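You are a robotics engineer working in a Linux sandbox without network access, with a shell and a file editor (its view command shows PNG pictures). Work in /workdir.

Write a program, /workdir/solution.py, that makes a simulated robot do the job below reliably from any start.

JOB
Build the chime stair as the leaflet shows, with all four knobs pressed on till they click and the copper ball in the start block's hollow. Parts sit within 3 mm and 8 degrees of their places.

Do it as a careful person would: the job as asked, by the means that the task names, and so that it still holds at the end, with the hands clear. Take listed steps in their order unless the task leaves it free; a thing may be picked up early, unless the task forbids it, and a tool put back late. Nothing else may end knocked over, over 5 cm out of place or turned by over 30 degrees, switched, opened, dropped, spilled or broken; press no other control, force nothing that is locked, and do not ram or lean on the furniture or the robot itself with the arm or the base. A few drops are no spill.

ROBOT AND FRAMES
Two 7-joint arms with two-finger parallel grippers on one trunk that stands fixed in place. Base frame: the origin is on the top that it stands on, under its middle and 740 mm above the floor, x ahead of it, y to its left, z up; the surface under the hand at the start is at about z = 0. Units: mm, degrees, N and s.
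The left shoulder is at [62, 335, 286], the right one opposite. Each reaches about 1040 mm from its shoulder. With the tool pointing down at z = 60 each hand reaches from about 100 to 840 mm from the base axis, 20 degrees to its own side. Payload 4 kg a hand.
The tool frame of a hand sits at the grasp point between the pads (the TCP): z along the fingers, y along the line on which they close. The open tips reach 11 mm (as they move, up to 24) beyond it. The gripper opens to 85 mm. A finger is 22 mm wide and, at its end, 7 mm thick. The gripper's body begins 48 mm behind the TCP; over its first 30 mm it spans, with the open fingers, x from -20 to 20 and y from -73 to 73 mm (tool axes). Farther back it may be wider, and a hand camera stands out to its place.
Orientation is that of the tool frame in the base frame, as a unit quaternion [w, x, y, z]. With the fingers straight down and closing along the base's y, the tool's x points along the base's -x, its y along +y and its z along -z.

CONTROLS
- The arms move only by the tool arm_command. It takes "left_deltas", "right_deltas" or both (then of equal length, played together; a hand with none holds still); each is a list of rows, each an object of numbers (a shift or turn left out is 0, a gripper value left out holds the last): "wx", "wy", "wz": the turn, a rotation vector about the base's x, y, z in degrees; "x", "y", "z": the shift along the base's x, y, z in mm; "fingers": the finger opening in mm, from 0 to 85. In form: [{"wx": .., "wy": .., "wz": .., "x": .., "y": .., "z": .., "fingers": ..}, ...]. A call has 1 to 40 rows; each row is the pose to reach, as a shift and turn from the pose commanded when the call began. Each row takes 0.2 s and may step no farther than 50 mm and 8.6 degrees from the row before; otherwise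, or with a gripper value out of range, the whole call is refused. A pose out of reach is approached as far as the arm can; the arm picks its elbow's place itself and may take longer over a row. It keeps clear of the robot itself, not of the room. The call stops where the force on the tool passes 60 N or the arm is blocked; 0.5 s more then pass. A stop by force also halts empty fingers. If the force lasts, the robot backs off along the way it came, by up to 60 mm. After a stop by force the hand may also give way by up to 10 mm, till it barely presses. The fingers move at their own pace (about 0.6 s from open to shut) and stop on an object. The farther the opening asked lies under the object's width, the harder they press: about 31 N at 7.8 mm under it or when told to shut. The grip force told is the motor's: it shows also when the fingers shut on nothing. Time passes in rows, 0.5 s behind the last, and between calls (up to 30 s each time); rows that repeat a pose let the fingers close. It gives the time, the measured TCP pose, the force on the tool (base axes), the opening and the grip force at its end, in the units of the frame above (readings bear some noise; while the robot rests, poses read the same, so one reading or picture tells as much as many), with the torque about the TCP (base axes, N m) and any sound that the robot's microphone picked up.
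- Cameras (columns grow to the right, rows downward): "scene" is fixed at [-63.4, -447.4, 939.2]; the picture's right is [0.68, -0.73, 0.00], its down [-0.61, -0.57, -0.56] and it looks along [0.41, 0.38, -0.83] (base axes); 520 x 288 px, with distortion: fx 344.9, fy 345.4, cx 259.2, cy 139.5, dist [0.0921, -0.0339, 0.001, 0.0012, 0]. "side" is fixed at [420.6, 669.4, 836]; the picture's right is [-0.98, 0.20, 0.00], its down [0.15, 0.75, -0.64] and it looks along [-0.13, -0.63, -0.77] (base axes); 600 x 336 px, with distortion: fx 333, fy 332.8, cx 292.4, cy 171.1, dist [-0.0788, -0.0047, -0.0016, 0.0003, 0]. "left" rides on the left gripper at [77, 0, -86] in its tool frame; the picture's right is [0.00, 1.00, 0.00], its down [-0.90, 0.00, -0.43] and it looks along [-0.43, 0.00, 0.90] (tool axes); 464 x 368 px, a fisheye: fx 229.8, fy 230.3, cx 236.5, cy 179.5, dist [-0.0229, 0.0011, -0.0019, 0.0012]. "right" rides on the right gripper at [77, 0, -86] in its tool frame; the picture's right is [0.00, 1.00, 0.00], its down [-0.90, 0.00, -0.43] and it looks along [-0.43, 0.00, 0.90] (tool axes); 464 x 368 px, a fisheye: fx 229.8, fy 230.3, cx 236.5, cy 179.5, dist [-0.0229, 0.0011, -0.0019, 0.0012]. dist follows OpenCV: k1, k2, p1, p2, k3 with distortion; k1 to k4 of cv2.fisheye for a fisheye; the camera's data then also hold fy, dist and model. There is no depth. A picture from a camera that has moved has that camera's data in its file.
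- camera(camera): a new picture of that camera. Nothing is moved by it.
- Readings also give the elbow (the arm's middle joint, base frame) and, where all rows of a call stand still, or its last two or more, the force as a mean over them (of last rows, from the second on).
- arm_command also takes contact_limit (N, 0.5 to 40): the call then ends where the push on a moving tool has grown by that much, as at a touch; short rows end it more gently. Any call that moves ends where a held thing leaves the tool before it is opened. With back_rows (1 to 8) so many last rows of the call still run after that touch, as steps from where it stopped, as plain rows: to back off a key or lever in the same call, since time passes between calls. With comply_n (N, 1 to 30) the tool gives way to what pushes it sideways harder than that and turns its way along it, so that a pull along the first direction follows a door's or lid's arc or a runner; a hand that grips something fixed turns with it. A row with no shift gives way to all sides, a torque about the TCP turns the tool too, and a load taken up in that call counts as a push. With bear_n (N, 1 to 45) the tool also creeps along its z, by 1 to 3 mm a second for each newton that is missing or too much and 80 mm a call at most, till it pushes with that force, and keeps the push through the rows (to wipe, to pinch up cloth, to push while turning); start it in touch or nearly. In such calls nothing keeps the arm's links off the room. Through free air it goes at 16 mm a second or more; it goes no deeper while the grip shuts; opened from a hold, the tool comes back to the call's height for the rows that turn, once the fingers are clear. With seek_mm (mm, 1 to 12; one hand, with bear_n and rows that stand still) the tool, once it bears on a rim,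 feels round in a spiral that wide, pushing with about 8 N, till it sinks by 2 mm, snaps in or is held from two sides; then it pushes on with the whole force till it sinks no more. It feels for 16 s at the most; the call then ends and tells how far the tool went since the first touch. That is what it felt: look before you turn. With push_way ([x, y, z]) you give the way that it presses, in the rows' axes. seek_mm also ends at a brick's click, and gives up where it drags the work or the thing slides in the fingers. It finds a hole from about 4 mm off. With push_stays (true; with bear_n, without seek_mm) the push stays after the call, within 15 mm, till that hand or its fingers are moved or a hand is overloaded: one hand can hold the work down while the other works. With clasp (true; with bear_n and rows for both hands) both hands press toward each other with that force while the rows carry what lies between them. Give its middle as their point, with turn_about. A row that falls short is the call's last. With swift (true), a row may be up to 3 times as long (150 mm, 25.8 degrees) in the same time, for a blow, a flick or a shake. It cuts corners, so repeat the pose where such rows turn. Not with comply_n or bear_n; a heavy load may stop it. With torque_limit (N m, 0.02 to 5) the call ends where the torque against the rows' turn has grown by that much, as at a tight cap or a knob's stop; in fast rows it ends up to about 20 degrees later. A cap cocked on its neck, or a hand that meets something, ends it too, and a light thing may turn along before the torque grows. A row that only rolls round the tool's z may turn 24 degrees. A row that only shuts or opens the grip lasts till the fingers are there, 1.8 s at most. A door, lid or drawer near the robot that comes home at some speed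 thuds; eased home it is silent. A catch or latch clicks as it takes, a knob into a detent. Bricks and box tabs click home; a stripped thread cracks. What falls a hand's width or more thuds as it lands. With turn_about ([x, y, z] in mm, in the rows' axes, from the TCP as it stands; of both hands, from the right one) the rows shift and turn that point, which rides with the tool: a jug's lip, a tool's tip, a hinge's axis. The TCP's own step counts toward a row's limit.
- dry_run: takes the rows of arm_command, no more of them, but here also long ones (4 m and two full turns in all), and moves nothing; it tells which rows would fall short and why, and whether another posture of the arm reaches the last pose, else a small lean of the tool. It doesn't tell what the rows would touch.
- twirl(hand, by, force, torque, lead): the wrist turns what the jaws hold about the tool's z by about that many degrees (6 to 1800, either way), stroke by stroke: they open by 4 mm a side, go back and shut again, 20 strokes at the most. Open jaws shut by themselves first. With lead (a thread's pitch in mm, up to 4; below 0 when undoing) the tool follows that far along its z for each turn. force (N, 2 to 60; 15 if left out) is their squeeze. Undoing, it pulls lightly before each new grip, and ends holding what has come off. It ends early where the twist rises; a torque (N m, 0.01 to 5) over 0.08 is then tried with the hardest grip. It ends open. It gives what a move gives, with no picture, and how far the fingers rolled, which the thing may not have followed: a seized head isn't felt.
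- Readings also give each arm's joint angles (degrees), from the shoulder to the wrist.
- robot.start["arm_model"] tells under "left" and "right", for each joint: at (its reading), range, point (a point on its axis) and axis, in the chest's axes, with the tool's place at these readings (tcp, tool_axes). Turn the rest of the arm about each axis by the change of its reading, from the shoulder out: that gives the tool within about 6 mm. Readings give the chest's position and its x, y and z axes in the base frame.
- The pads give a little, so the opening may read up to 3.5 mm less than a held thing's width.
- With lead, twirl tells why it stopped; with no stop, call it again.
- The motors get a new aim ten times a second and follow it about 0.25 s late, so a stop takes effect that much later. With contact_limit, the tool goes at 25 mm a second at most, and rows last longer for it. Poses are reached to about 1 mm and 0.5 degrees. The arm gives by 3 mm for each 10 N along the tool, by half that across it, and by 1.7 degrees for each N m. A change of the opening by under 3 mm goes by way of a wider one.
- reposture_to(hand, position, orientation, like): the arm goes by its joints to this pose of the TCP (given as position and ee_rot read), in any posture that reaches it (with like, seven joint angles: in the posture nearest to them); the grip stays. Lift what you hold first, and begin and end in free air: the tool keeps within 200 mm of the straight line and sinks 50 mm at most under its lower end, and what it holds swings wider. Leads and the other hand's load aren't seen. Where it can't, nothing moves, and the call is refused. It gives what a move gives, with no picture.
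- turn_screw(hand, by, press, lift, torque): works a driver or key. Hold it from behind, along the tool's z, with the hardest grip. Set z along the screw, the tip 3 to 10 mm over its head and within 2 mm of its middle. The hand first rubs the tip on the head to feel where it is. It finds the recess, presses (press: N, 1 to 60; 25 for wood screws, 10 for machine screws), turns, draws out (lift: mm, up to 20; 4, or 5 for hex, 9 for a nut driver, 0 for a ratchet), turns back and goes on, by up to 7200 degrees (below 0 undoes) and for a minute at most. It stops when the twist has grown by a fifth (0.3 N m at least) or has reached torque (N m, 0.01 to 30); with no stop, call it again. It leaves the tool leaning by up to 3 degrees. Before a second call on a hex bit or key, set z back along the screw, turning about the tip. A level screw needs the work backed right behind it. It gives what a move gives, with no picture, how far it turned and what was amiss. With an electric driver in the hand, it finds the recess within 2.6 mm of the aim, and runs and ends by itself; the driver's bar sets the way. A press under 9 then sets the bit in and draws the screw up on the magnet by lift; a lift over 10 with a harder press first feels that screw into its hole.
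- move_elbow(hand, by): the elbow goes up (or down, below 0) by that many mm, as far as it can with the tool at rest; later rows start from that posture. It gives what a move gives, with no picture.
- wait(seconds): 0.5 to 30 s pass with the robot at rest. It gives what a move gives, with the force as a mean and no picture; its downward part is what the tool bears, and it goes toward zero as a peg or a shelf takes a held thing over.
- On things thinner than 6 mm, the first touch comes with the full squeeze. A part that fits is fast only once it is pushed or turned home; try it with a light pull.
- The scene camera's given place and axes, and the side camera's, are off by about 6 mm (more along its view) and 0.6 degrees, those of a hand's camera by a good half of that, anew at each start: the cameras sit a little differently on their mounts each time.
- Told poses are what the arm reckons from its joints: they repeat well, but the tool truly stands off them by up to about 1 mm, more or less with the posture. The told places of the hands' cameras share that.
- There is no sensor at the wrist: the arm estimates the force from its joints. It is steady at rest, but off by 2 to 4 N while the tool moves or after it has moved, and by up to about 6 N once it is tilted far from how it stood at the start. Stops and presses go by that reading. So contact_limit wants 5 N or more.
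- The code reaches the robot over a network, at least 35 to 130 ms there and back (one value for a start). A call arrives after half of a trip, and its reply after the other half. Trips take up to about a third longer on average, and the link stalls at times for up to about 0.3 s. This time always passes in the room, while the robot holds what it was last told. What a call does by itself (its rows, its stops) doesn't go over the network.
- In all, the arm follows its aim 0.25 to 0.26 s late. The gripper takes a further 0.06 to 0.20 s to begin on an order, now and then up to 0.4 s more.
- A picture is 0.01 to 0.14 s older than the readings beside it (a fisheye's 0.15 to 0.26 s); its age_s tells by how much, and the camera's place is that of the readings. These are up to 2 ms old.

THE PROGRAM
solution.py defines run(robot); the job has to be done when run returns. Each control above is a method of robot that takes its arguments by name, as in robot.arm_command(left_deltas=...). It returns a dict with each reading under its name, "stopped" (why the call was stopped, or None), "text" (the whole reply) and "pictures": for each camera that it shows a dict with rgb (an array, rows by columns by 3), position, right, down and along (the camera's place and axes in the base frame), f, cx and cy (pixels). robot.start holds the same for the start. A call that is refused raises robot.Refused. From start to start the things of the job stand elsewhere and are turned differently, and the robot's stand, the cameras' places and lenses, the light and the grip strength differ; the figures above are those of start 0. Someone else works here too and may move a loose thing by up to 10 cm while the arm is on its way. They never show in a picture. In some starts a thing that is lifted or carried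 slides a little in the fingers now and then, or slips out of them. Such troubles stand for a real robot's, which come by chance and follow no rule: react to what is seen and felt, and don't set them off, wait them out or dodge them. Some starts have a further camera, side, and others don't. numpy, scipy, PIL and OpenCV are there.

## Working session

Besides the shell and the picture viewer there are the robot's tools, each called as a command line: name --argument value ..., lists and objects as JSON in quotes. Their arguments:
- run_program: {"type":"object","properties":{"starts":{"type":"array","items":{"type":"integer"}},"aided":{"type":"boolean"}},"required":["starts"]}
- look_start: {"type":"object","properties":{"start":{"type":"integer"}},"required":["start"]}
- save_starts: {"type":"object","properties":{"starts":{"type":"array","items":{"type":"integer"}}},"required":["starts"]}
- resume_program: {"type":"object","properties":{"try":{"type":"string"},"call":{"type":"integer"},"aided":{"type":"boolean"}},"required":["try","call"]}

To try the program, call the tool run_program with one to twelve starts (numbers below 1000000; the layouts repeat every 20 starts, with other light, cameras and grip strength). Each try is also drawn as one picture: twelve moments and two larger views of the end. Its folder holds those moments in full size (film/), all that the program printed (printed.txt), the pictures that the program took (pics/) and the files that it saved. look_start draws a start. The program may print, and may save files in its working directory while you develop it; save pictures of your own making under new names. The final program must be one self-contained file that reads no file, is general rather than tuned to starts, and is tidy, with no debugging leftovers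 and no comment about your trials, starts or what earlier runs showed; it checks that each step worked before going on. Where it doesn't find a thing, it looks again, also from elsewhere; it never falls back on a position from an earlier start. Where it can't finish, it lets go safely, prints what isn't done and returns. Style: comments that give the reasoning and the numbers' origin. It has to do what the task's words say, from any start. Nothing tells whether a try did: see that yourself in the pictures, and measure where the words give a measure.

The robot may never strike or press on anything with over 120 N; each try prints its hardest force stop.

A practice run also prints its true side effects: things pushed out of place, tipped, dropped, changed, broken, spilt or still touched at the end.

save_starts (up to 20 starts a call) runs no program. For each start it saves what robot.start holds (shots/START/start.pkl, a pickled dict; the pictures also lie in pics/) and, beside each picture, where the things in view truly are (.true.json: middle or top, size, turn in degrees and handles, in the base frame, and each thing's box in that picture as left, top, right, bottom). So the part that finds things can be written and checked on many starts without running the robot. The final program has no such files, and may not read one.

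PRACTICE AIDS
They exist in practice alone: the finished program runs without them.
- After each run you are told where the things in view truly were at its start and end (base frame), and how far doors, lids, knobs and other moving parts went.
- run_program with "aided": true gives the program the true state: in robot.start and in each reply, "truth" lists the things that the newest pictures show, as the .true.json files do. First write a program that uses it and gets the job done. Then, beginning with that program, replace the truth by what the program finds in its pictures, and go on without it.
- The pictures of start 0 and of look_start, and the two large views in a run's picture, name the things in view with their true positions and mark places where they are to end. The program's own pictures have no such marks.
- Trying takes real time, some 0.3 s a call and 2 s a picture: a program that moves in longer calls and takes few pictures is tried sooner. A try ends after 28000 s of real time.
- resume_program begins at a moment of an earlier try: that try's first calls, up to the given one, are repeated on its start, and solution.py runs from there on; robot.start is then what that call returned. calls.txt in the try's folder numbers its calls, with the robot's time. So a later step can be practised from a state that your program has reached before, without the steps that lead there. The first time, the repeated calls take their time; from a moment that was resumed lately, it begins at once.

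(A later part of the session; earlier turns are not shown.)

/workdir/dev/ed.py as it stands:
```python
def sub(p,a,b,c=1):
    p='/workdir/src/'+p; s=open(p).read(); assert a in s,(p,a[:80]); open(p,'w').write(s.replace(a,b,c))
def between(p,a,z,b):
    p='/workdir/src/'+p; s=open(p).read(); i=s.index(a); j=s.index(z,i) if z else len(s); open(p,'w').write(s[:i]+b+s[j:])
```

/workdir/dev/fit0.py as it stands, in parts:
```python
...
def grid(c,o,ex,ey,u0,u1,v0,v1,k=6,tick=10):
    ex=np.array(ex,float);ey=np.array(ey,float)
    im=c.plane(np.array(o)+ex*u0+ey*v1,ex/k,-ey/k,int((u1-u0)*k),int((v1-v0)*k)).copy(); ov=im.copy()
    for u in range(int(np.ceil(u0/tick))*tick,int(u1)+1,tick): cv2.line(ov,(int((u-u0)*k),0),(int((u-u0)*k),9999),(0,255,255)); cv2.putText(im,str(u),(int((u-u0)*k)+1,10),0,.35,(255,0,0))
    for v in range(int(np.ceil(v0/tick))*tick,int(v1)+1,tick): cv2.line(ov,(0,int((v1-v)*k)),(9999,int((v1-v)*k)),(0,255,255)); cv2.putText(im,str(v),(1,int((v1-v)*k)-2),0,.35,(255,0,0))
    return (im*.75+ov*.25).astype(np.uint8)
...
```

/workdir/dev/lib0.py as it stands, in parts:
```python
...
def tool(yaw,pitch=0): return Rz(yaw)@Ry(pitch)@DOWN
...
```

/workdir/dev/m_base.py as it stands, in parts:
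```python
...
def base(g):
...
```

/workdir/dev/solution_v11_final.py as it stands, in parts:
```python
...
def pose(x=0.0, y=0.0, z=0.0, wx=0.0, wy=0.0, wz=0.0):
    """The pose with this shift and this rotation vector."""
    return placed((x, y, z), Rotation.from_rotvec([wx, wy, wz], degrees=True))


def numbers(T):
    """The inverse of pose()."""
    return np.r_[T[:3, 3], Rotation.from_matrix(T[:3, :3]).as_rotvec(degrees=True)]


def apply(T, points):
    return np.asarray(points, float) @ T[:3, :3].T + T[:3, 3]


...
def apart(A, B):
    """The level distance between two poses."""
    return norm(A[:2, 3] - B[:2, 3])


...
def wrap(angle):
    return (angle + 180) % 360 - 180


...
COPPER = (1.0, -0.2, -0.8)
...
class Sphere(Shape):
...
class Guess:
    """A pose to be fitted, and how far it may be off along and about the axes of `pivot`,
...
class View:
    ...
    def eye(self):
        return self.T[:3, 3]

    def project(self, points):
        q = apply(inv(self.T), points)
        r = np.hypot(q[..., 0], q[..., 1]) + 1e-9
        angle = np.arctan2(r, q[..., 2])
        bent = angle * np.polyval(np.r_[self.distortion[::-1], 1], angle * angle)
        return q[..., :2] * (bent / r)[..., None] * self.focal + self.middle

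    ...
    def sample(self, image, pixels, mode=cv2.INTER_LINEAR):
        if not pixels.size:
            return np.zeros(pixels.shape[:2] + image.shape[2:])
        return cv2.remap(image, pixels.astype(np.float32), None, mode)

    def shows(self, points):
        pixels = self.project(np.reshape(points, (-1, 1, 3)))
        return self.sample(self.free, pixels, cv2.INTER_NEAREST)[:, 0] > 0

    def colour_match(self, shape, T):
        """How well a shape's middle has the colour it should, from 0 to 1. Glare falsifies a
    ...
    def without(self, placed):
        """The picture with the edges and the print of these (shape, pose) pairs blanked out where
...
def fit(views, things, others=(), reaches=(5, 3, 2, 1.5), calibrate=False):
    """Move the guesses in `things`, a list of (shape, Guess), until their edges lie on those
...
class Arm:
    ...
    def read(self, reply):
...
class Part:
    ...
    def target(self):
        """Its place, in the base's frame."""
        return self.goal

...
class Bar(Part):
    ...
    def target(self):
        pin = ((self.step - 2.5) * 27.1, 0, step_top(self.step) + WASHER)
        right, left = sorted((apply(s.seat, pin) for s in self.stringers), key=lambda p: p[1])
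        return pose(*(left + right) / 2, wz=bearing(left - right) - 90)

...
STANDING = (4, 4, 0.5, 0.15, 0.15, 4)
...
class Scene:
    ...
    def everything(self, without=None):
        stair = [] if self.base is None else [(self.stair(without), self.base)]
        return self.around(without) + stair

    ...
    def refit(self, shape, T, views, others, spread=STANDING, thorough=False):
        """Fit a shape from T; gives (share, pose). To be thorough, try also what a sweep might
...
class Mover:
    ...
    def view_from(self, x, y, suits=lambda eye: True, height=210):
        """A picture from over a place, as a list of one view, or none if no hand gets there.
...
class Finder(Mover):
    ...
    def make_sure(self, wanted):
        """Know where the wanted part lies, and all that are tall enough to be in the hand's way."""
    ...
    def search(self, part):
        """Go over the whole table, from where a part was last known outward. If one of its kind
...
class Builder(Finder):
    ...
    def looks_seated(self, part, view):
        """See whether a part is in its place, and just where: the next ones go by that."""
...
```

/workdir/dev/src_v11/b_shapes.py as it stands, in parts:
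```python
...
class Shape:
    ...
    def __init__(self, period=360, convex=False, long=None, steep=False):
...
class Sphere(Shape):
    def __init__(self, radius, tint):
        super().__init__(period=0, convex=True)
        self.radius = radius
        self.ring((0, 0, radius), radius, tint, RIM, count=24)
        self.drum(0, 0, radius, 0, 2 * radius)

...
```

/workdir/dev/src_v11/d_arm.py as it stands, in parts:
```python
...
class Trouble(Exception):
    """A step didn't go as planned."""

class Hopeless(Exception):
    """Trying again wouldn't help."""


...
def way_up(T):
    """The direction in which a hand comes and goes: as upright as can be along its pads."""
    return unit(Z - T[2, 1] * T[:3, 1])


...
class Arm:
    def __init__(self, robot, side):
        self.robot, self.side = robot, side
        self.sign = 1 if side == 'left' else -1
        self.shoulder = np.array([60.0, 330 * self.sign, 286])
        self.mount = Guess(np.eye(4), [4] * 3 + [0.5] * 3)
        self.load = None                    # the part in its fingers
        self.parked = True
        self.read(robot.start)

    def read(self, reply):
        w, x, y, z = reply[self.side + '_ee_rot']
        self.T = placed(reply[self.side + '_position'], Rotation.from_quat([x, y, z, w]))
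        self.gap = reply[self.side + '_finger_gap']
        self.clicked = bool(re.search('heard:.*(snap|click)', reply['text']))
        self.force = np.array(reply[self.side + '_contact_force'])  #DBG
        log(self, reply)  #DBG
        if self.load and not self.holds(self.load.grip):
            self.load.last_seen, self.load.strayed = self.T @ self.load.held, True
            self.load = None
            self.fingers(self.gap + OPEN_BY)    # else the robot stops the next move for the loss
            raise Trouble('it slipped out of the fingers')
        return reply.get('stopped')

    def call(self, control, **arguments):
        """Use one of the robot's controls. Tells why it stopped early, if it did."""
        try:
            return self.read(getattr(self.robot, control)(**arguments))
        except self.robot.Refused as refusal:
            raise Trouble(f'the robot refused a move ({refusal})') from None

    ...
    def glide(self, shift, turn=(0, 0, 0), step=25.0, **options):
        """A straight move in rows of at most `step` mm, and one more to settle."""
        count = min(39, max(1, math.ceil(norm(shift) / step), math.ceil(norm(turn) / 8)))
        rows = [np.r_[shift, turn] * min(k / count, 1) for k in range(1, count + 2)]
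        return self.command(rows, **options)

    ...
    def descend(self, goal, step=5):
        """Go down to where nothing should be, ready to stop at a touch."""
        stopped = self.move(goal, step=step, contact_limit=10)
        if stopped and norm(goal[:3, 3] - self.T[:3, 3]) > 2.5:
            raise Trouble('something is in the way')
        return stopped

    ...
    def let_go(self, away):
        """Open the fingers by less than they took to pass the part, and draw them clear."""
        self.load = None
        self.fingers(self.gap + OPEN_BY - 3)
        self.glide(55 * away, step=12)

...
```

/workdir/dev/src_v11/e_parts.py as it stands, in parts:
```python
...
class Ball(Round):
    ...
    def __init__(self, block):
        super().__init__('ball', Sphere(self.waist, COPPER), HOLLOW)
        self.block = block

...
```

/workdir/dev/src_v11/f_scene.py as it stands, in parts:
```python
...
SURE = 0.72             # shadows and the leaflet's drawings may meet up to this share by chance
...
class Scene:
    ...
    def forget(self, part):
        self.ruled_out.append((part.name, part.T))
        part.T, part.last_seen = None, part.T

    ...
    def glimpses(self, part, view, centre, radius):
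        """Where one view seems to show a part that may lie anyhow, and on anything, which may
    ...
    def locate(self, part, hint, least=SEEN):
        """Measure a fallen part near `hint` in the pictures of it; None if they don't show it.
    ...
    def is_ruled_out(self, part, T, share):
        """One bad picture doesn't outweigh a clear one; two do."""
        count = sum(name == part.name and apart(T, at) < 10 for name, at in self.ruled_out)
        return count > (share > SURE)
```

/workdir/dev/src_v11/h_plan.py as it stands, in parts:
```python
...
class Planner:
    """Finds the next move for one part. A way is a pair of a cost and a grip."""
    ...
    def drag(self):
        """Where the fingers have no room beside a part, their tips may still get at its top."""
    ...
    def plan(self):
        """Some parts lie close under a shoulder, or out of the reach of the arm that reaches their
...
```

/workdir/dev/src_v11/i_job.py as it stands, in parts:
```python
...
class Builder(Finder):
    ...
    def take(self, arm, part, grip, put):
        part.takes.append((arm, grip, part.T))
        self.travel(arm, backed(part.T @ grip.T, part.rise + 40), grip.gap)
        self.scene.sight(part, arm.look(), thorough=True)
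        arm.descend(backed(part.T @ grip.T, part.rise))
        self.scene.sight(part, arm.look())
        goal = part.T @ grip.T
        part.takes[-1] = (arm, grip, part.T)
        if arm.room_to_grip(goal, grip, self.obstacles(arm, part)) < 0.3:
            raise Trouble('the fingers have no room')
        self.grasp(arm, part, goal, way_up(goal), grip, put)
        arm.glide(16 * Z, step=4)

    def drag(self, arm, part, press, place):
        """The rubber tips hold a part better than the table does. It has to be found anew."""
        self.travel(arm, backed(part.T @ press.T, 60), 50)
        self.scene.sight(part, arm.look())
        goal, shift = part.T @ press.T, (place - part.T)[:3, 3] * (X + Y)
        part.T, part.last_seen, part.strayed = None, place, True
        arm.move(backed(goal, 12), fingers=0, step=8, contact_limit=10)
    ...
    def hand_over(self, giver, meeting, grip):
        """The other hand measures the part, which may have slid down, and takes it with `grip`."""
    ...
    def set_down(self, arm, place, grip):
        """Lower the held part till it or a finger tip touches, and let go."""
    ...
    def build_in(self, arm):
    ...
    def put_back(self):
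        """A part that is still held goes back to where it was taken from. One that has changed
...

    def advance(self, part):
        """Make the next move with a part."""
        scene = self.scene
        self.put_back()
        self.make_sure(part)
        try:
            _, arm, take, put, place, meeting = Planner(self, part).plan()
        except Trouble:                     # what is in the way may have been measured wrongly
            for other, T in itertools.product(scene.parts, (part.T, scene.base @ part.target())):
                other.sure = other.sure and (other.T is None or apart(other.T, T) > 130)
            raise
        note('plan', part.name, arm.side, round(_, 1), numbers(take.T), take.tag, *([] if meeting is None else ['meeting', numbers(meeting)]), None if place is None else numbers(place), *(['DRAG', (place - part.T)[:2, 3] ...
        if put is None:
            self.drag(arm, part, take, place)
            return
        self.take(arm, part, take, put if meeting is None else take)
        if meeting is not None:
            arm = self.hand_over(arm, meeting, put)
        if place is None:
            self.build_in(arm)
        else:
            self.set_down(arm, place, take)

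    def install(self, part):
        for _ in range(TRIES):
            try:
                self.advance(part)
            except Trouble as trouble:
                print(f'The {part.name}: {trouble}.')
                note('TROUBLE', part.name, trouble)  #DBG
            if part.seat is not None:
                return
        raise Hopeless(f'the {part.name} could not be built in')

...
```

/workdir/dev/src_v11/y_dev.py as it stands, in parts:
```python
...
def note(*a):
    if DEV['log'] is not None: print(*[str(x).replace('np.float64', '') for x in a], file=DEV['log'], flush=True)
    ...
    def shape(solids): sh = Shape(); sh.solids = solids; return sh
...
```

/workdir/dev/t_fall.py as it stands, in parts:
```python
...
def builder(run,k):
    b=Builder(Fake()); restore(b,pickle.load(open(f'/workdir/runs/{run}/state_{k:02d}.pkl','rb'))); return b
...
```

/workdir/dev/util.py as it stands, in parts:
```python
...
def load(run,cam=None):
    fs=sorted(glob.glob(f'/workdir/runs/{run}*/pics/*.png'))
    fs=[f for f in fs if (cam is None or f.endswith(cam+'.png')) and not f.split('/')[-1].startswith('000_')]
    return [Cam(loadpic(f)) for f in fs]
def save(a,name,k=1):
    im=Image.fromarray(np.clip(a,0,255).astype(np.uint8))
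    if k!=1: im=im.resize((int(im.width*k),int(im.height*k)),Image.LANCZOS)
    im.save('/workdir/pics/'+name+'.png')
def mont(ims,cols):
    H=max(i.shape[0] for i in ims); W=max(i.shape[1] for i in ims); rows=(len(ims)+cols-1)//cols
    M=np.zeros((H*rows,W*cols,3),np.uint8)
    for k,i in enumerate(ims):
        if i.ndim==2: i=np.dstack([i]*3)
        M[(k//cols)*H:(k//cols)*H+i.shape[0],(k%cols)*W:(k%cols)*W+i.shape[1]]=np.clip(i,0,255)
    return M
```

```bash
cd /workdir; export OMP_NUM_THREADS=1; n=$(grep -n "TROUBLE stringer it slipped" runs/020_start32/log.txt | head -1 | cut -d: -f1); sed -n "$((n-16)),$((n+8))p" runs/020_start32/log.txt | cut -c1-330; grep -h "^corner" runs/020_*/log.txt | tr '\n' ' '; cat > /tmp/t.py <<'EOF'
exec(open('/workdir/dev/t_fall.py').read().split('cases=')[0])
DEV['offline']=True
import re
def hsv(v,shape,T):
    points = apply(T, shape.middle + 0.7 * (shape.skin - shape.middle)); points=points[v.shows(points)]
    if not len(points): return None
    rgb = np.sqrt(v.sample(v.light, v.project(points[:, None]))[:, 0] * 255); value=rgb.max(1)
    dim = np.median(rgb[value <= np.median(value)], axis=0)
    return cv2.cvtColor(dim[None, None], cv2.COLOR_RGB2HSV)[0, 0]
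S=Sphere(6.35,COPPER); real=[]
for d in sorted(glob.glob('/workdir/runs/020_*')+glob.glob('/workdir/runs/017_*')):
    run=d.split('/')[-1]; L=[]
    for f in sorted(glob.glob(d+'/view_*.pkl'))[::1]:
        n=int(f[-7:-4])
        if not os.path.exists(d+'/shown_%03d.pkl'%n): continue
        for e,so,r,c,T in pickle.load(open(d+'/shown_%03d.pkl'%n,'rb'))['placed']:
            if r and not (run=='020_start34' and n>69):
                h=hsv(rv(run,n),S,T)
                if h is not None: L.append(round(float(h[1]),2))
    print(run,L)
for run,n,P in [('020_start34',79,(238,-32,61)),('020_start34',80,(240.8,-33.3,61.3)),('020_start34',172,(217,799.8,6.7)),('020_start34',173,(217.3,803.5,6.9)),('020_start34',75,(541,-93,6)),('020_start39',98,(417.5,-530.7,10.1)),('020_start39',100,(470.7,-535.5,10.3)),('020_start34',70,(398,-27,98))]:
    print(run,n,P,hsv(rv(run,n),S,pose(*np.array(P)-6.35*Z)))
EOF
python3 /tmp/t.py
```

```text
sight stringer 0.76 [ 0.13 -0.06  0.2   0.01  0.04 -0.  ] [481.96 297.05   4.15   0.01   0.07 -89.63]
cmd 2 [-0.47 -0.29 -3.09  0.09 -0.11 -0.11] None {}
   #87 t210/512 l [482.4 311.1  91.3] F [-0.7 -0.3  0.5] gap 25.2 q [  1  32  -2 108   1  40  86]  
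cmd 16 [ -0.5   -0.59 -44.79  -0.03  -0.04  -0.12] None {'contact_limit': 10}
   #88 t213/517 l [482.  310.4  46.2] F [-0.2  0.5  1.2] gap 25.2 q [  1  37  -2 110   2  33  85]  
cmd 2 [0. 0. 0. 0. 0. 0.] 4 {}
   #89 t215/519 l [481.6 310.4  46. ] F [-0.9 -0.1  1.3] gap 11.9 q [  1  37  -2 111   2  32  85]  
cmd 5 [ 0.  0. 16.  0.  0.  0.] None {}
   #90 t216/522 l [481.8 310.5  62.2] F [-0.7 -1.6 -0.4] gap 11.9 q [  1  35  -2 110   2  34  85]  
route 144073 [[482, 310, 74], [514, 257, 79], [544, 165, 114], [552, 98, 119], [542, -6, 119], [521, -75, 118], [493, -70, 88], [450, -58, 84], [421, -47, 84], [376, -26, 84], [346, -8, 84]]
cmd 2 [ 0.    0.   11.76  0.    0.    0.  ] None {}
   #91 t217/524 l [481.3 310.2  75.5] F [-1.9 -1.8  2.6] gap 9.9 q [  1  33  -2 110   2  36  85]  
swing [514. 257.  79.] -97 [  9.  36.   0. 102.  -0.  41.  88.]
   #92 t218/526 l [512.9 258.   79.5] F [-1.7  0.5  0.4] gap 4.4 q [  9  36   1 102   0  41  88]  
cmd 2 [0. 0. 0. 0. 0. 0.] 17.4 {}
   #93 t220/528 l [513.9 257.2  78.8] F [ 0.2 -0.3  1.1] gap 18.0 q [  9  37   1 102   0  41  88]  
TROUBLE stringer it slipped out of the fingers
route 15026 [[514, 257, 151], [512, 245, 210]]
cmd 4 [ 0.    0.   71.84  0.    0.    0.  ] None {}
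   #94 t221/529 l [513.7 257.3 150.9] F [-1.  -0.3  0.5] gap 18.0 q [ 9 30  0 98  0 52 88]  
cmd 1 [0. 0. 0. 0. 0. 0.] 85 {}
   #95 t222/531 l [513.8 257.2 150.6] F [-1.  -1.   0.6] gap 85.3 q [ 9 30  0 98  0 52 88]  
swing [512. 245. 210.] 79 [ 11.  25.   0.  92.   0.  62. -90.]
   #96 t232/539 l [511.7 245.1 209.6] F [-0.3 -1.5 -0.3] gap 84.7 q [ 12  25   2  92  -1  62 -89]  
   #97 t233/540 l [511.7 245.1 209.6] F [-0.5 -1.3 -0.6] gap 84.7 q [ 12  25   2  92  -1  62 -89]  
corner [ 740. -640.] corner [ 735. -635.] corner [ 735. -685.] corner [ 735. -535.] corner [ 740. -535.] corner [ 740. -735.] corner [ 685. -585.] corner [ 720. -725.] 017_start88 [0.64, 0.74, 0.95, 0.94, 0.75]
017_start89 [0.67, 0.73, 0.87, 0.9, 0.72]
017_start90 [0.74, 0.82, 0.88, 0.92, 0.77]
017_start91 [0.68, 0.75, 0.81, 0.78, 0.75]
017_start92 [0.67, 0.76, 0.86, 0.84, 0.74]
017_start93 [0.74, 0.8, 0.97, 0.92, 0.77]
017_start94 [0.63, 0.75, 0.86, 0.84, 0.7]
017_start95 [0.65, 0.74, 0.9, 0.98, 0.74]
017_start96 [0.66, 0.79, 0.73, 0.73, 0.73]
017_start97 [0.68, 0.73, 0.8, 0.93, 0.76]
017_start98 [0.68, 0.72, 0.75, 0.91, 0.95, 0.75]
017_start99 [0.66, 0.7, 0.75, 0.92, 0.92, 0.76]
020_start32 [0.77, 0.79, 0.62, 0.7, 0.79, 0.91, 0.86, 0.76]
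020_start33 [0.73, 0.81, 0.67, 0.74, 0.8, 0.98, 0.95, 0.76]
020_start34 [0.65, 0.7]
020_start35 [0.71, 0.82, 0.63, 0.72, 0.81, 0.88, 0.92, 0.74]
020_start36 [0.67, 0.76, 0.59, 0.67, 0.77, 0.94, 0.94, 0.7]
020_start37 [0.66, 0.7, 0.6, 0.69, 0.8, 0.81, 0.92, 0.66]
020_start38 [0.67, 0.79, 0.65, 0.72, 0.76, 0.94, 0.97, 0.75]
020_start39 [0.59, 0.67, 0.63, 0.61, 0.58, 0.62, 0.54, 0.61, 0.53, 0.59, 0.71, 0.59, 0.71, 0.6, 0.7, 0.55, 0.66, 0.59, 0.71, 0.58, 0.69, 0.58, 0.68, 0.57, 0.7, 0.66, 0.69, 0.57, 0.68]
020_start34 79 (238, -32, 61) [221.98   0.62 111.66]
020_start34 80 (240.8, -33.3, 61.3) [222.8    0.51 133.58]
020_start34 172 (217, 799.8, 6.7) [166.34   0.15  24.78]
020_start34 173 (217.3, 803.5, 6.9) [148.16   0.3   28.83]
020_start34 75 (541, -93, 6) [ 29.58   0.48 126.91]
020_start39 98 (417.5, -530.7, 10.1) [136.09   0.99 121.61]
020_start39 100 (470.7, -535.5, 10.3) [136.37   0.97 129.78]
020_start34 70 (398, -27, 98) [ 22.19   0.66 122.11]
```

```bash
cd /workdir; export OMP_NUM_THREADS=1; grep -n "class Sphere" -A28 src/b_shapes.py; grep -n "COPPER\|hue" src/b_shapes.py; cat > /tmp/t2.py <<'EOF'
exec(open('/tmp/t.py').read().split("S=Sphere")[0])
S=Sphere(6.35,COPPER); H=[]
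for d in sorted(glob.glob('/workdir/runs/020_*')+glob.glob('/workdir/runs/017_*')+glob.glob('/workdir/runs/018_*')):
    run=d.split('/')[-1]; L=[]
    st=pickle.load(open(d+'/state_00.pkl','rb')); T=st['parts'][10]['T']
    if T is not None:
      for n in range(1,11):
        v=rv(run,n); v.mount=Guess(st['mounts'][v.side=='right'],[1]*6)
        if norm(v.eye[:2]-T[:2,3])>330: continue
        g=Guess(T,STANDING); sh,=fit([v],[(S,g)],[],reaches=(4,2.5,1.5))
        h=hsv(v,S,g.T)
        if h is not None and sh>.5: L.append(int(wrap(h[0])))
    M=[]
    for f in sorted(glob.glob(d+'/shown_*.pkl')):
        n=int(f[-7:-4])
        for e,so,r,c,T in pickle.load(open(f,'rb'))['placed']:
            if r and not (run=='020_start34' and n>69):
                h=hsv(rv(run,n),S,T)
                if h is not None: M.append(int(wrap(h[0])))
    print(run,L,M[:14])
EOF
python3 /tmp/t2.py
```

```text
131:class Sphere(Shape):
132-    def __init__(self, radius, tint):
133-        super().__init__(period=0, convex=True)
134-        self.radius = radius
135-        self.ring((0, 0, radius), radius, tint, RIM, count=24)
136-        self.drum(0, 0, radius, 0, 2 * radius)
137-
138-    def facing(self, eye, up):
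139-        """A ball's outline is the ring that lies across the line of sight. Its outermost
140-        0.45 mm mirror the surroundings and so lose their colour."""
141-        sight = unit(eye - self.radius * Z)
142-        across = unit(np.cross(sight, [0.6, 0.8, 0.0]))
143-        edges = self.edges.copy()
144-        edges[:, 6:9] = self.edges[:, 6:8] @ np.array([across, np.cross(sight, across)])
145-        edges[:, 3:6] = sight
146-        edges[:, :3] = self.radius * Z + (self.radius - 0.45) * edges[:, 6:9]
147-        return edges
148-
149-
150-BASE_TOP = 22.0
151-SEAT = 16.0             # height of the floors of grooves and pockets
152-TRAY_FLOOR, TRAY_RIM, RAILS = 4.0, 10.5, 13.0
153-CLIPS = 88.5            # the stringers wait 27 to either side of this line on their tray
154-STEP = 27.0             # length of a stringer's step; each is 8 lower than the last
155-WASHER = 2.0            # a bar rests on washers this high
156-GROOVES = [pose(0, s * 35.3, SEAT, wz=-s * 4.88) for s in (-1, 1)]
157-BAR_LENGTHS = (150.0, 141.6, 133.6, 122.5, 115.7, 106.1)
158-BAR_COLOURS = {         # hue and tint
159-    'red': (2, (1.0, -0.5, -0.5)), 'orange': (27, (0.8, 0.0, -0.8)),
14:COPPER = (1.0, -0.2, -0.8)
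27:        self.hue = None                     # in degrees, where only its colour tells it from others
158:BAR_COLOURS = {         # hue and tint
214:def bar_shape(k, hue, tint):
217:    shape.hue, half = hue, BAR_LENGTHS[k] / 2
017_start88 [23, 25, 25, 25, 25, 23] [22, 26, 18, 18, 22]
017_start89 [22, 24, 22, 18, 21, 20, 22] [23, 26, 17, 19, 23]
017_start90 [23, 23, 22, 23, 22, 24] [22, 24, 19, 19, 22]
017_start91 [24, 27, 27, 28, 24, 26] [30, 28, 29, 25, 23]
017_start92 [25, 23, 30, 24, 24, 25] [26, 28, 28, 27, 24]
017_start93 [24, 22] [25, 24, 14, 15, 24]
017_start94 [23, 23, 24, 25, 22, 25, 25] [25, 26, 27, 26, 25]
017_start95 [24, 26, 21, 27, 26] [28, 31, 15, 12, 23]
017_start96 [27, 23] [26, 26, 27, 27, 25]
017_start97 [25] [22, 23, 25, 19, 24]
017_start98 [24, 23, 23] [22, 26, 32, 16, 20, 23]
017_start99 [20] [23, 22, 22, 18, 17, 23]
018_start80 [25, 23, 22, 22, 26] [28, 119, 28, 25, 29, 22, 15, 26]
018_start81 [23, 24, 24, 27, 22, 25] [24, 23, 38, 27, 22, 13, 13, 24]
018_start82 [20, 20] [24, 24, 20, 23, 22]
018_start83 [20, 26] [23, 26, 30, 30, -138, -136, -134, -138, 2, 24, 3, 24, 23, 21]
018_start88 [25, 24, 23, 24, 25, 23] [22, 24, 22, 20, 23]
018_start90 [23, 23, 22, 22, 22, 22] [23, 24, 19, 18, 23]
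018_start91 [25, 27, 24, 27, 31, 26] [25, 24, 21, 23, 27, 21, 21, 24]
018_start93 [21, 28] [26, 26, 26, 27, 23, 13, 11, 25]
018_start96 [25, 23] [25, 25, 29, 28, 28, 27, 22, 26]
018_start97 [22] [23, 24, 22, 19, 23]
018_start98 [22, 22, 20] [19, 26, 22, 14, 10, 21]
018_start99 [27] [21, 23, 24, 20, 25, 23, 15, 20, 23]
020_start32 [21, 24, 25, 25, 26] [23, 24, 25, 24, 25, 24, 22, 25]
020_start33 [19, 23] [24, 23, 23, 22, 22, 15, 10, 22]
020_start34 [22, 22, 21, 21, 23, 24, 23] [21, 21]
020_start35 [22, 25, 22, 28, 22] [26, 22, 25, 22, 24, 19, 16, 22]
020_start36 [24, 24] [27, 27, 23, 24, 23, 13, 16, 24]
020_start37 [16] [22, 21, 23, 27, 27, 14, 16, 21]
020_start38 [27, 24, 20] [29, 27, 28, 27, 25, 16, 16, 24]
020_start39 [24] [22, 25, 38, 24, 23, 25, 24, 23, 21, 24, 28, 26, 25, 25]
```

```bash
cd /workdir; export OMP_NUM_THREADS=1; cat > /tmp/t3.py <<'EOF'
exec(open('/workdir/dev/t_fall.py').read().split('cases=')[0])
DEV['offline']=True
ims=[]
for run in ['020_start34','020_start39','018_start83','018_start97','018_start88','017_start90']:
    st=pickle.load(open(f'/workdir/runs/{run}/state_00.pkl','rb')); c=st['corner'][:2,3]
    best=None
    for f in sorted(glob.glob(f'/workdir/runs/{run}/view_*.pkl')):
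        d=pickle.load(open(f,'rb'))
        if d['tcp'][2]>150 and (best is None or min(d['tcp'][1],650)>best[0]): best=(min(d['tcp'][1],650),int(f[-7:-4]))
    v=rv(run,best[1]); print(run,c,st['base'][:2,3].round(),best)
    im=grid(v,pose(0,c[1]),0,700,1000,1700,k=0.6,tick=100); ims.append(im)
save(mont(ims,3))
b=builder('020_start34',10); sc=b.scene; p=sc.ball; seat=sc.base@p.target(); p.T=None
for n in (70,72,74,80):
    v=rv('020_start34',n); V=v.without(sc.everything())
    print(n,'plain',round(sc.refit(p.shape,seat,[v],sc.everything())[0],2),'masked',round(sc.refit(p.shape,seat,[V],sc.everything())[0],2),'seated',b.looks_seated(p,v)); p.seat=None
EOF
python3 /tmp/t3.py; grep -n "def block_shape" -A16 src/b_shapes.py; grep -n "def walls_shape" -A10 src/b_shapes.py; grep -n "def leaflet_shape" -A24 src/b_shapes.py
```

```text
020_start34 [ 735. -685.] [279. -31.] (650, 94)
020_start39 [ 720. -725.] [ 341. -110.] (np.float64(399.8), 10)
018_start83 [ 730. -635.] [238.  30.] (650, 172)
018_start97 [ 730. -730.] [ 362. -119.] (np.float64(616.4), 77)
018_start88 [ 680. -585.] [219.  93.] (np.float64(488.9), 50)
017_start90 [ 730. -435.] [330. 197.] (np.float64(645.5), 43)
70 plain 0.75 masked 0.0 seated True
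72 plain 0.75 masked 0.0 seated True
74 plain 0.0 masked 0.0 seated False
80 plain 0.75 masked 0.0 seated True
238:def block_shape():
239-    shape = Shape()
240-    shape.brick(22, 25, 78, LIGHT, [OUTLINE, CREASE])
241-    shape.solid((-22, 22), (-25, 25), (0, 78))
242-    shape.ring((-12, 0, 78), 6.6, LIGHT, RIM, hollow=True)
243-    add_posts(shape, 8, 78, 84.7)
244-    return shape
245-
246-
247-def box_shape():
248-    shape = Shape()
249-    shape.brick(21, 25, 25, LIGHT, [OUTLINE, CREASE])
250-    shape.rectangle(pose(z=25), 18, 22, LIGHT, RIM, hollow=True)
251-    for s in (-1, 1):
252-        shape.solid((s * 18, s * 21), (-25, 25), (0, 25))
253-        shape.solid((-21, 21), (s * 22, s * 25), (0, 25))
254-    shape.solid((-21, 21), (-25, 25), (0, 3))
304:def walls_shape():
305-    """The two walls that meet at the table's far right corner."""
306-    shape = Shape(steep=True)
307-    shape.solid((0, 300), (-300, 1500), (0, 1500))
308-    shape.solid((-1000, 300), (-300, 0), (0, 1500))
309-    return shape
310-
311-
312-def tray_shape():
313-    """A floor and a thin rim. The edges are those of the dark tray."""
314-    shape, a, b = Shape(period=180), 143, 148.5
290:def leaflet_shape():
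291-    """An A3 sheet on a wedge that leans it back by 30 degrees; the origin is its foot."""
292-    shape = Shape(steep=True)
293-    sheet = pose(wy=-60) @ pose(148.5)
294-    shape.rectangle(sheet, 148.5, 210, LIGHT, RIM, spacing=10)
295-    shape.edges = shape.edges[shape.edges[:, 2] < 200]
296-    corners = [(x, y, 0) for x, y in ((-138, -210), (-138, 210), (148, 210), (148, -210))]
297-    shape.printed = apply(sheet, np.vstack(
298-        [np.linspace(a, b, 20) for a, b in zip(corners, corners[1:] + corners)]))
299-    shape.solid((-148.5, 148.5), (-210, 210), (-120, 0), sheet)
300-    shape.solid((90, 200), (-210, 210), (0, 150))
301-    return shape
302-
303-
304-def walls_shape():
305-    """The two walls that meet at the table's far right corner."""
306-    shape = Shape(steep=True)
307-    shape.solid((0, 300), (-300, 1500), (0, 1500))
308-    shape.solid((-1000, 300), (-300, 0), (0, 1500))
309-    return shape
310-
311-
312-def tray_shape():
313-    """A floor and a thin rim. The edges are those of the dark tray."""
314-    shape, a, b = Shape(period=180), 143, 148.5
```

View /workdir/pics/a.png

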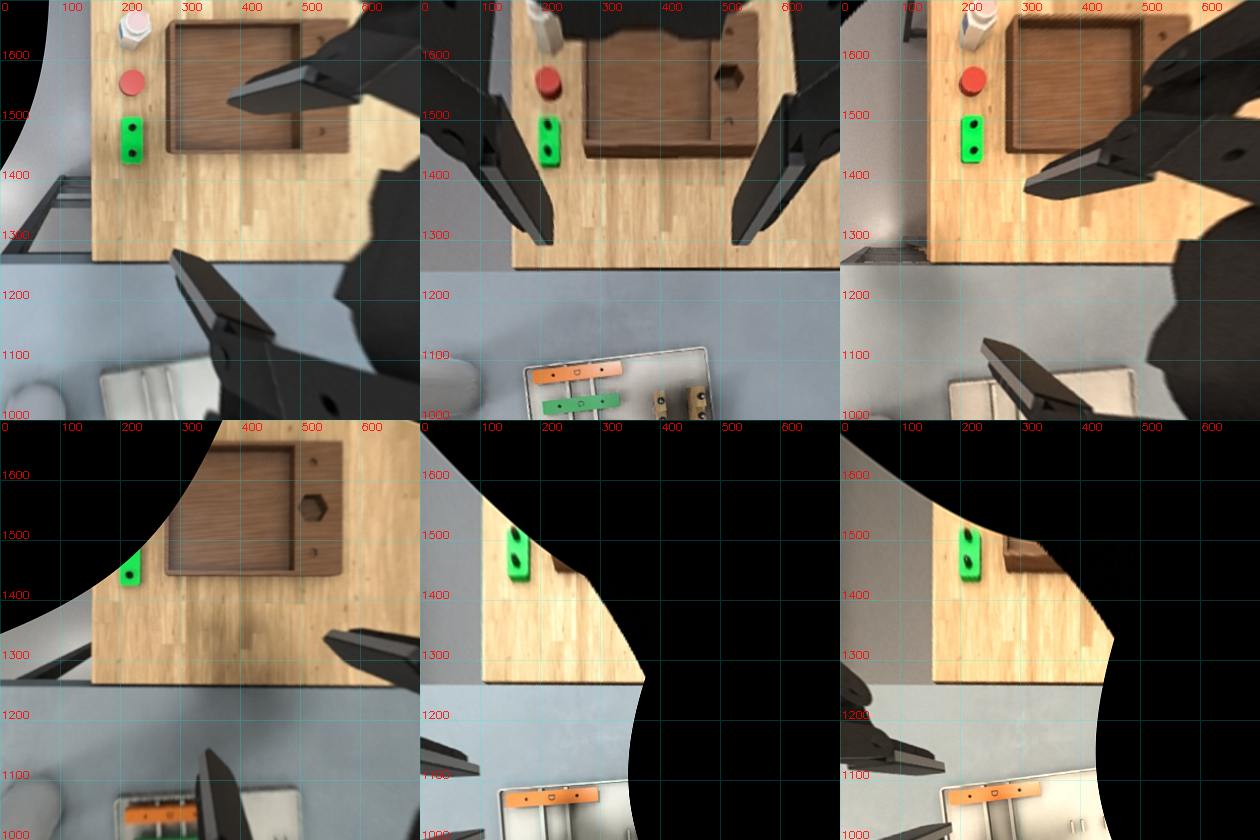

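```bash
cd /workdir; cat > /tmp/e1.py <<'EOF'
exec(open('/workdir/dev/ed.py').read())
# 1 the ball's hue
sub('b_shapes.py','''    def __init__(self, radius, tint):
        super().__init__(period=0, convex=True)
        self.radius = radius
''','''    def __init__(self, radius, tint, hue):
        super().__init__(period=0, convex=True)
        self.radius, self.hue = radius, hue
''')
sub('e_parts.py','Sphere(self.waist, COPPER)','Sphere(self.waist, COPPER, hue=22)')
# 3 the table's end
sub('f_scene.py','''        """One bad picture doesn't outweigh a clear one; two do."""
        count = sum(name == part.name and apart(T, at) < 10 for name, at in self.ruled_out)
        return count > (share > SURE)''','''        """One bad picture doesn't outweigh a clear one; two do. What lies beyond the table's
        end is not part of this job, however it looks."""
        count = sum(name == part.name and apart(T, at) < 10 for name, at in self.ruled_out)
        return count > (share > SURE) or T[1, 3] > self.corner[1, 3] + TABLE_LENGTH''')
sub('b_shapes.py','BASE_TOP = 22.0\n','TABLE_LENGTH = 1260.0   # from the wall on the right to the next table\nBASE_TOP = 22.0\n')
# 5 fingers that are still closing
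sub('d_arm.py','''        self.parked = True
        self.read(robot.start)''','''        self.parked = True
        self.gap = 85.0
        self.read(robot.start)''')
sub('d_arm.py','''        self.gap = reply[self.side + '_finger_gap']
        self.clicked = bool(re.search('heard:.*(snap|click)', reply['text']))
''','''        before, self.gap = self.gap, reply[self.side + '_finger_gap']
''')
sub('d_arm.py','''            raise Trouble('it slipped out of the fingers')
        return reply.get('stopped')''','''            raise Trouble('it slipped out of the fingers')
        if self.load and self.gap < before - 1:     # they may just have begun to shut on nothing
            self.call('wait', seconds=0.5)
        self.clicked = bool(re.search('heard:.*(snap|click)', reply['text']))
        return reply.get('stopped')''')
# 6 blocked
sub('d_arm.py','''class Hopeless(Exception):''','''class Blocked(Trouble):
    """There is no room for the hand."""


class Hopeless(Exception):''')
sub('d_arm.py',"raise Trouble('something is in the way')","raise Blocked('something is in the way')")
# 4 the lift
sub('i_job.py','''        arm.glide(16 * Z, step=4)

''','''        arm.glide(16 * Z, step=4)
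        if arm.T[2, 3] < goal[2, 3] + 8:    # the arm gives that much under a pull of 27 N
            arm.let_go(way_up(goal))
            part.T = goal @ inv(grip.T)
            self.scene.forget(part)
            raise Trouble('it would not come up')

''')
between('i_job.py','    def advance(self, part):','    def install(self, part):','''    def rolled_home(self, part):
        """A ball that slips out over the start block may come to rest in its hollow."""
        seat = self.scene.base @ part.target()
        if isinstance(part, Ball) and part.T is None and apart(part.last_seen, seat) < 60:
            return any(self.looks_seated(part, view) for view in self.view_from(*seat[:2, 3]))
        return False

    def doubt(self, *places):
        """What is in the way may have been moved or measured wrongly: have it looked at again."""
        for part, T in itertools.product(self.scene.parts, places):
            part.sure = part.sure and (part.T is None or apart(part.T, T) > 130)

    def advance(self, part):
        """Make the next move with a part."""
        self.put_back()
        if part.strayed and self.rolled_home(part):
            return
        self.make_sure(part)
        try:
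            _, arm, take, put, place, meeting = Planner(self, part).plan()
        except Trouble:
            self.doubt(part.T, self.scene.base @ part.target())
            raise
        note('plan', part.name, arm.side, round(_, 1), numbers(take.T), take.tag, *([] if meeting is None else ['meeting', numbers(meeting)]), None if place is None else numbers(place), *(['DRAG', (place - part.T)[:2, 3]] if put is None else []))  #DBG
        if put is None:
            self.drag(arm, part, take, place)
            return
        try:
            self.take(arm, part, take, put if meeting is None else take)
        except Blocked:
            self.doubt(arm.T)
            raise
        if meeting is not None:
            arm = self.hand_over(arm, meeting, put)
        if place is None:
            self.build_in(arm)
        else:
            self.set_down(arm, place, take)

''')
EOF
python3 /tmp/e1.py; sed -i 's/Sphere(r,COPPER)/Sphere(r,COPPER,22)/' dev/t.py; grep -n "Trouble(" src/h_plan.py; export OMP_NUM_THREADS=1 OPENBLAS_NUM_THREADS=1
cat > /tmp/t4.py <<'EOF'
exec(open('/workdir/dev/t_fall.py').read().split('cases=')[0])
DEV['offline']=True
import re,io
# empty hollow must not look seated; real fallen balls must still be found
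for s in (32,33,35,36,37,38,39,34):
    run=f'020_start{s}'; txt=open(f'/workdir/runs/{run}/log.txt').read(); seg=txt.split('DROP 10')[1].split('===== 11')[0]
    ns=[int(x) for x in re.findall(r'view (\d+)',seg.split('\nplan')[0])]
    b=builder(run,10); sc=b.scene; p=sc.ball; p.T=None; base=sc.base.copy(); seat=base@p.target(); out=[]
    pre=[int(x) for x in re.findall(r'view (\d+)',txt.split('===== 8')[1].split('===== 10')[0])]
    for n in ns[:6]+pre[-1:]:
        v=rv(run,n); sc.base=base
        if norm(v.tool[:2,3]-seat[:2,3])>250: continue
        buf=io.StringIO(); DEV['log']=buf
        try: r=b.looks_seated(p,v)
        except Trouble as t: r='T'
        DEV['log']=None; p.seat=None; m=re.search(r'inspect ball \(?([\d.]+)',buf.getvalue()); out.append((n,r,m and m[1]))
    sc.base=base; p.takes=[(b.left,None,seat)]; p.strayed=True; p.last_seen=seat
    V=[rv(run,n).without(sc.everything()) for n in ns[-2:]]; G=sc.glimpses(p,V[0],V[0].tool[:2,3],240); p.views=V
    buf=io.StringIO(); DEV['log']=buf; G and sc.locate(p,G[0][1]); DEV['log']=None
    print(s,out,'\n    ',[(round(float(g[0]),2),apply(g[1],p.shape.middle).round().tolist()) for g in G[:2]],buf.getvalue().split('\n')[0][:60],tr(run,ns[-1],'ball'),flush=True)
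EOF
(python3 dev/t_stock.py 017_start93 017_start99 > /tmp/a.txt 2>&1; python3 dev/t_18.py 83 10 83 84 >> /tmp/a.txt 2>&1) & python3 /tmp/t4.py; wait; cat /tmp/a.txt
```

```text
195:            raise Trouble('the hand has no room at its place')
216:            raise Trouble('no way to take it was found')
32 [(86, False, '0.0')] 
     [(0.75, [117.0, -39.0, 6.0]), (0.75, [117.0, -39.0, 6.0])] locate ball 0.89 [117.2  -39.21   6.19] 0 (4, 4, 0.5, 0.15,  [([117.0, -39.0, 6.0], 3, -94.0)]
33 [(63, False, '0.0')] 
     [(0.75, [348.0, -240.0, 10.0]), (0.75, [348.0, -240.0, 10.0])] locate ball 0.89 [ 348.41 -240.3    10.4 ] 0 (4, 4, 0.5, 0.1 [([349.0, -239.0, 10.0], 3, -105.0)]
35 [(77, False, '0.0')] 
     [(0.75, [310.0, -278.0, 10.0]), (0.75, [310.0, -278.0, 10.0])] locate ball 0.88 [ 310.49 -277.44   12.16] 0 (4, 4, 6, 0.15, [([311.0, -277.0, 10.0], 51, -67.0)]
36 [(67, False, '0.0'), (63, False, '0.0')] 
     [(0.75, [308.0, -201.0, 10.0]), (0.75, [308.0, -201.0, 10.0])] locate ball 0.89 [ 307.87 -200.82   10.51] 0 (4, 4, 0.5, 0.1 [([307.0, -201.0, 10.0], 9, 60.0)]
37 [(66, False, '0.0'), (67, False, '0.0'), (63, False, '0.0')] 
     [(0.75, [386.0, -338.0, 10.0]), (0.75, [386.0, -338.0, 10.0])] locate ball 0.91 [ 385.63 -337.73   10.57] 0 (4, 4, 0.5, 0.1 [([386.0, -338.0, 10.0], 9, -178.0)]
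38 [(66, False, '0.0'), (67, False, '0.0'), (63, False, '0.0')] 
     [(0.73, [288.0, -107.0, 6.0]), (0.73, [288.0, -107.0, 6.0])] locate ball 0.91 [ 287.7  -106.84    6.42] 0 (4, 4, 0.5, 0.1 [([287.0, -107.0, 6.0], 2, 135.0)]
39 [(90, False, '0.0')] 
     [(0.75, [522.0, -292.0, 6.0]), (0.75, [521.0, -292.0, 6.0])] locate ball 0.83 [ 521.33 -292.37    6.15] 0 (4, 4, 0.5, 0.1 [([521.0, -292.0, 6.0], 83, 107.0)]
34 [(70, True, '0.75'), (71, True, '0.6'), (72, True, '0.75'), (73, True, '0.75'), (74, False, '0.27'), (75, True, '0.75'), (67, False, '0.0')] 
     [(0.26, [149.0, 30.0, 28.0]), (0.0, [303.0, -27.0, 28.0])] locate ball 0.24 [148.87  30.73  28.29] 0 (4, 4, 0.5, 0.15,  [([398.0, -27.0, 98.0], 11, 145.0)]
017_start93 [] low: [] trays 2 72s
017_start99 ['WRONG knob 0.89 [ 171. -454.] d112'] low: [] trays 2 63s
== 018_start83 10 drop [359.63  14.3  141.17]
 v83 truth [([359, 14, 101], 16)]
    [(0.72, [358, 14, 100]), (0.71, [358, 14, 100]), (0.71, [358, 14, 100]), (0.7, [358, 14, 100]), (0.7, [358, 14, 100])] 1s
locate ball 0.87 [358.52  13.8  100.61] 0 (4, 4, 0.5, 0.15, 0.15, 4)
flips [((0.81), (-0.0), 0)]
 v84 truth [([359, 14, 101], 16)]
    [(0.68, [358, 14, 100]), (0.68, [358, 14, 100]), (0.68, [358, 13, 100]), (0.68, [358, 13, 100]), (0.5, [373, 19, 28])] 1s
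locate ball 0.76 [358.74  13.97 101.27] 0 (4, 4, 6, 0.15, 0.15, 4)
flips [((0.73), (-0.0), 0)]
```

```bash
cd /workdir; export OMP_NUM_THREADS=1 OPENBLAS_NUM_THREADS=1; cat > /tmp/t5.py <<'EOF'
exec(open('/workdir/dev/t_fall.py').read().split('cases=')[0])
S=Sphere(6.35,COPPER,22)
for d in sorted(glob.glob('/workdir/runs/017_*')+glob.glob('/workdir/runs/020_start3[25678]')):
    run=d.split('/')[-1]; M=[]
    for f in sorted(glob.glob(d+'/shown_*.pkl')):
        n=int(f[-7:-4])
        for e,so,r,c,T in pickle.load(open(f,'rb'))['placed']:
            if r: M.append(round(rv(run,n).colour_match(S,T),2))
    print(run,M)
EOF
python3 /tmp/t5.py; awk '/DROP 15/,0' runs/020_start39/log.txt | grep "DROP\|locate\|plan\|TROUBLE\|STOP\|sight\|=====\|view\|stair " | cut -c1-170 | head -90
```

```text
017_start88 [1.0, 1.0, 1.0, 1.0, 1.0]
017_start89 [1.0, 1.0, 1.0, 1.0, 1.0]
017_start90 [1.0, 1.0, 1.0, 1.0, 1.0]
017_start91 [0.97, 0.99, 0.99, 1.0, 1.0]
017_start92 [1.0, 0.99, 0.99, 1.0, 1.0]
017_start93 [1.0, 1.0, 0.98, 0.99, 1.0]
017_start94 [1.0, 1.0, 1.0, 1.0, 1.0]
017_start95 [0.99, 0.97, 0.99, 0.96, 1.0]
017_start96 [1.0, 1.0, 1.0, 1.0, 1.0]
017_start97 [1.0, 1.0, 1.0, 1.0, 1.0]
017_start98 [1.0, 1.0, 0.96, 1.0, 1.0, 1.0]
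017_start99 [1.0, 1.0, 1.0, 1.0, 1.0, 1.0]
020_start32 [1.0, 1.0, 1.0, 1.0, 1.0, 1.0, 1.0, 1.0]
020_start35 [1.0, 1.0, 1.0, 1.0, 1.0, 1.0, 1.0, 1.0]
020_start36 [1.0, 1.0, 1.0, 1.0, 1.0, 0.98, 1.0, 1.0]
020_start37 [1.0, 1.0, 1.0, 1.0, 1.0, 0.98, 1.0, 1.0]
020_start38 [0.99, 1.0, 0.99, 1.0, 1.0, 1.0, 1.0, 1.0]
DROP 15 [ 219.52 -436.63   30.79   -1.21   -0.78 -107.96]
TROUBLE knob dropped on purpose
   view 201
   view 202
locate knob 0.94 [ 246.86 -441.31   10.51] 0 (4, 4, 0.5, 0.15, 0.15, 4)
plan knob right 28.9 [-10.07   0.   -13.46  68.9   -0.   166.29] (3, 0, -45, -7) [ 609.48 -372.02    7.5   -69.28   69.28   69.28]
   view 203
locate knob 0.97 [ 246.88 -441.27   10.44] 0 (4, 4, 0.5, 0.15, 0.15, 4)
sight knob 0.8 [ 0.11 -0.05  0.28 -0.11  0.12  0.13] [ 246.89 -441.42   16.72  105.34 -145.76   -0.05]
   view 204
locate knob 0.96 [ 246.76 -441.27   10.47] 0 (4, 4, 0.5, 0.15, 0.15, 4)
sight knob 0.8 [ 0.54  0.34 -0.18  0.13 -0.6   0.3 ] [ 246.4  -441.83   16.9  -104.81  145.84    0.43]
   #1280 t2874/4141 r [ 609.9 -385.5   25.2] F [ 0.7 -0.7  0.6] gap 15.2 q [-28  66  -2  67 -39  75 137] STOP stopped in row 12 (right hand): the force on the tool change
   view 205
   view 206
locate knob 0.88 [ 606.22 -353.59    6.26] 0 (4, 4, 0.5, 0.15, 0.15, 4)
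plan knob right 30.6 [  8.71   5.03 -13.47  11.77 -43.94  28.43] (4, 180, -45, -7) [ 589.85 -371.65    7.5   -52.38  -90.73  -90.73]
   view 207
locate knob 0.92 [ 605.83 -353.37    6.49] 0 (4, 4, 0.5, 0.15, 0.15, 4)
sight knob 0.8 [-0.66  0.48 -0.35  0.02 -0.13  0.06] [ 605.62 -353.05   12.91 -141.87  110.61    0.15]
   view 208
locate knob 0.9 [ 605.93 -353.5     6.74] 0 (4, 4, 0.5, 0.15, 0.15, 4)
sight knob 0.6 [ 0.6  -0.35 -0.62  0.12 -0.13  0.34] [ 606.1  -353.55   13.53 -141.4   110.93    0.2 ]
   #1310 t2972/4288 r [ 589.5 -385.4   25.3] F [ 0.1 -1.3  1.9] gap 15.2 q [-28  64  -1  72 -40  73 140] STOP stopped in row 12 (right hand): the force on the tool change
   view 209
   view 210
locate knob 0.93 [ 589.47 -367.19    6.93] 90 (4, 4, 0.5, 0.15, 0.15, 4)
   view 211
locate knob 0.97 [ 589.63 -367.04    6.92] 90 (4, 4, 0.5, 0.15, 0.15, 4)
plan knob right 32.9 [  18.47   10.66    0.79   93.91   25.16 -122.38] (4, 0, -15, 0) [ 469.85 -158.65    7.5    80.93  -46.72   46.72]
   view 212
locate knob 0.98 [ 589.49 -367.06    7.22] 90 (4, 4, 6, 0.15, 0.15, 4)
sight knob 0.8 [ 0.47 -0.3   0.24 -1.28 -0.71  0.01] [ 589.42 -373.34    7.2   -51.32  -90.91  -89.85]
   view 213
locate knob 0.99 [ 589.44 -367.05    7.27] 90 (4, 4, 6, 0.15, 0.15, 4)
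sight knob 0.8 [-0.23 -0.01  0.11 -0.02 -0.07  0.  ] [ 589.53 -373.23    6.99  -51.39  -90.94  -89.85]
   view 214
   view 215
locate knob 0.94 [ 470.09 -165.29    6.87] 90 (4, 4, 0.5, 0.15, 0.15, 4)
   view 216
locate knob 0.96 [ 470.01 -165.33    6.96] 90 (4, 4, 6, 0.15, 0.15, 4)
plan knob right 24.1 [ 16.42   9.48  19.81 151.23  40.52 -62.64] (4, 0, 45, 4) [227.47 -87.53   0.    -0.     0.    90.  ]
   view 217
locate knob 0.99 [ 470.   -165.37    6.94] 90 (4, 4, 0.5, 0.15, 0.15, 4)
sight knob 0.79 [-0.05 -0.03  0.11 -0.66 -0.25  0.  ] [ 469.96 -158.94    6.9    80.76  -46.74   46.67]
   view 218
locate knob 0.96 [ 470.15 -165.24    6.92] 90 (4, 4, 0.5, 0.15, 0.15, 4)
sight knob 0.79 [ 0.08 -0.37 -0.56  0.53 -0.42  0.  ] [ 470.32 -158.37    6.78   81.44  -46.91   46.67]
   #1382 t3169/4541 r [217.4 -70.2  24.9] F [2.7 0.1 5.4] gap 14.4 q [ 84  53   0 105  28  63  14] STOP stopped in row 12 (right hand): the force on the tool changed by a
   view 219
   view 220
locate knob 0.94 [224.83 -87.28   6.5 ] 0 (4, 4, 0.5, 0.15, 0.15, 4)
plan knob right 0.5 [   0.      0.     25.8   147.1  -103.74   -0.  ] (7.5, 0, 0) None
   view 221
locate knob 0.97 [224.79 -87.33   6.44] 0 (4, 4, 0.5, 0.15, 0.15, 4)
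sight knob 0.8 [-0.07 -0.01 -0.13  0.33 -0.03  0.  ] [224.79 -87.37  -0.16   0.31   0.25  90.39]
   view 222
locate knob 0.99 [224.92 -87.41   6.4 ] 0 (4, 4, 0.5, 0.15, 0.15, 4)
sight knob 0.76 [-0.1  -0.11 -0.22 -0.23  0.16 -0.06] [224.91 -87.46  -0.38   0.     0.19  90.33]
   view 223
stair 0.68 [ 0.81  0.16  0.68 -0.09 -0.   -0.21]
   view 224
stair 0.59 [-0.01  0.01  0.68 -0.03 -0.05  0.09]
   #1419 t3250/4650 r [ 323.  -206.8   88.7] F [0.1 0.4 0.7] gap 14.8 q [ 25  21   0 132   1  27  54] STOP stopped in row 8 (right hand): the force on the tool changed by
===== 16 knob call 1422 t 3255.7
plan knob right 2.8 [  0.     0.    28.8  155.91 -89.96  -0.  ] (4.5, 0, 0) None
   view 225
sight knob 0.19
TROUBLE knob it is not where it was
   view 226
   view 227
locate knob 0.78 [ 233.13 -552.93   15.21] 0 (4, 4, 0.5, 0.15, 0.15, 4)
plan knob right 2.7 [  0.     0.    28.8  155.82 -90.11  -0.  ] (4.5, 0, 0) None
   view 228
locate knob 0.63 [ 235.9  -554.08   14.97] 0 (4, 4, 0.5, 0.15, 0.15, 4)
sight knob 0.79 [ 2.94 -1.32 -0.86  0.13  0.36  0.27] [ 236.12 -554.19    7.58    0.14    0.35    0.35]
   view 229
locate knob 0.42 [ 234.35 -560.02    6.84] 90 (4, 4, 0.5, 0.15, 0.15, 4)
sight knob 0.0
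TROUBLE knob it is not where it was
   view 230
   view 231
locate knob 0.71 [ 405.95 -564.26    6.61] 0 (4, 4, 0.5, 0.15, 0.15, 4)
   view 232
   view 233
locate knob 0.68 [ 235.94 -554.2    15.23] 0 (4, 4, 0.5, 0.15, 0.15, 4)
   view 234
locate knob 0.75 [ 491.09 -378.99   10.51] 0 (4, 4, 0.5, 0.15, 0.15, 4)
plan knob right 2.7 [  0.     0.    28.8  179.99  -2.04  -0.  ] (4.5, 0, 0) None
   view 235
```

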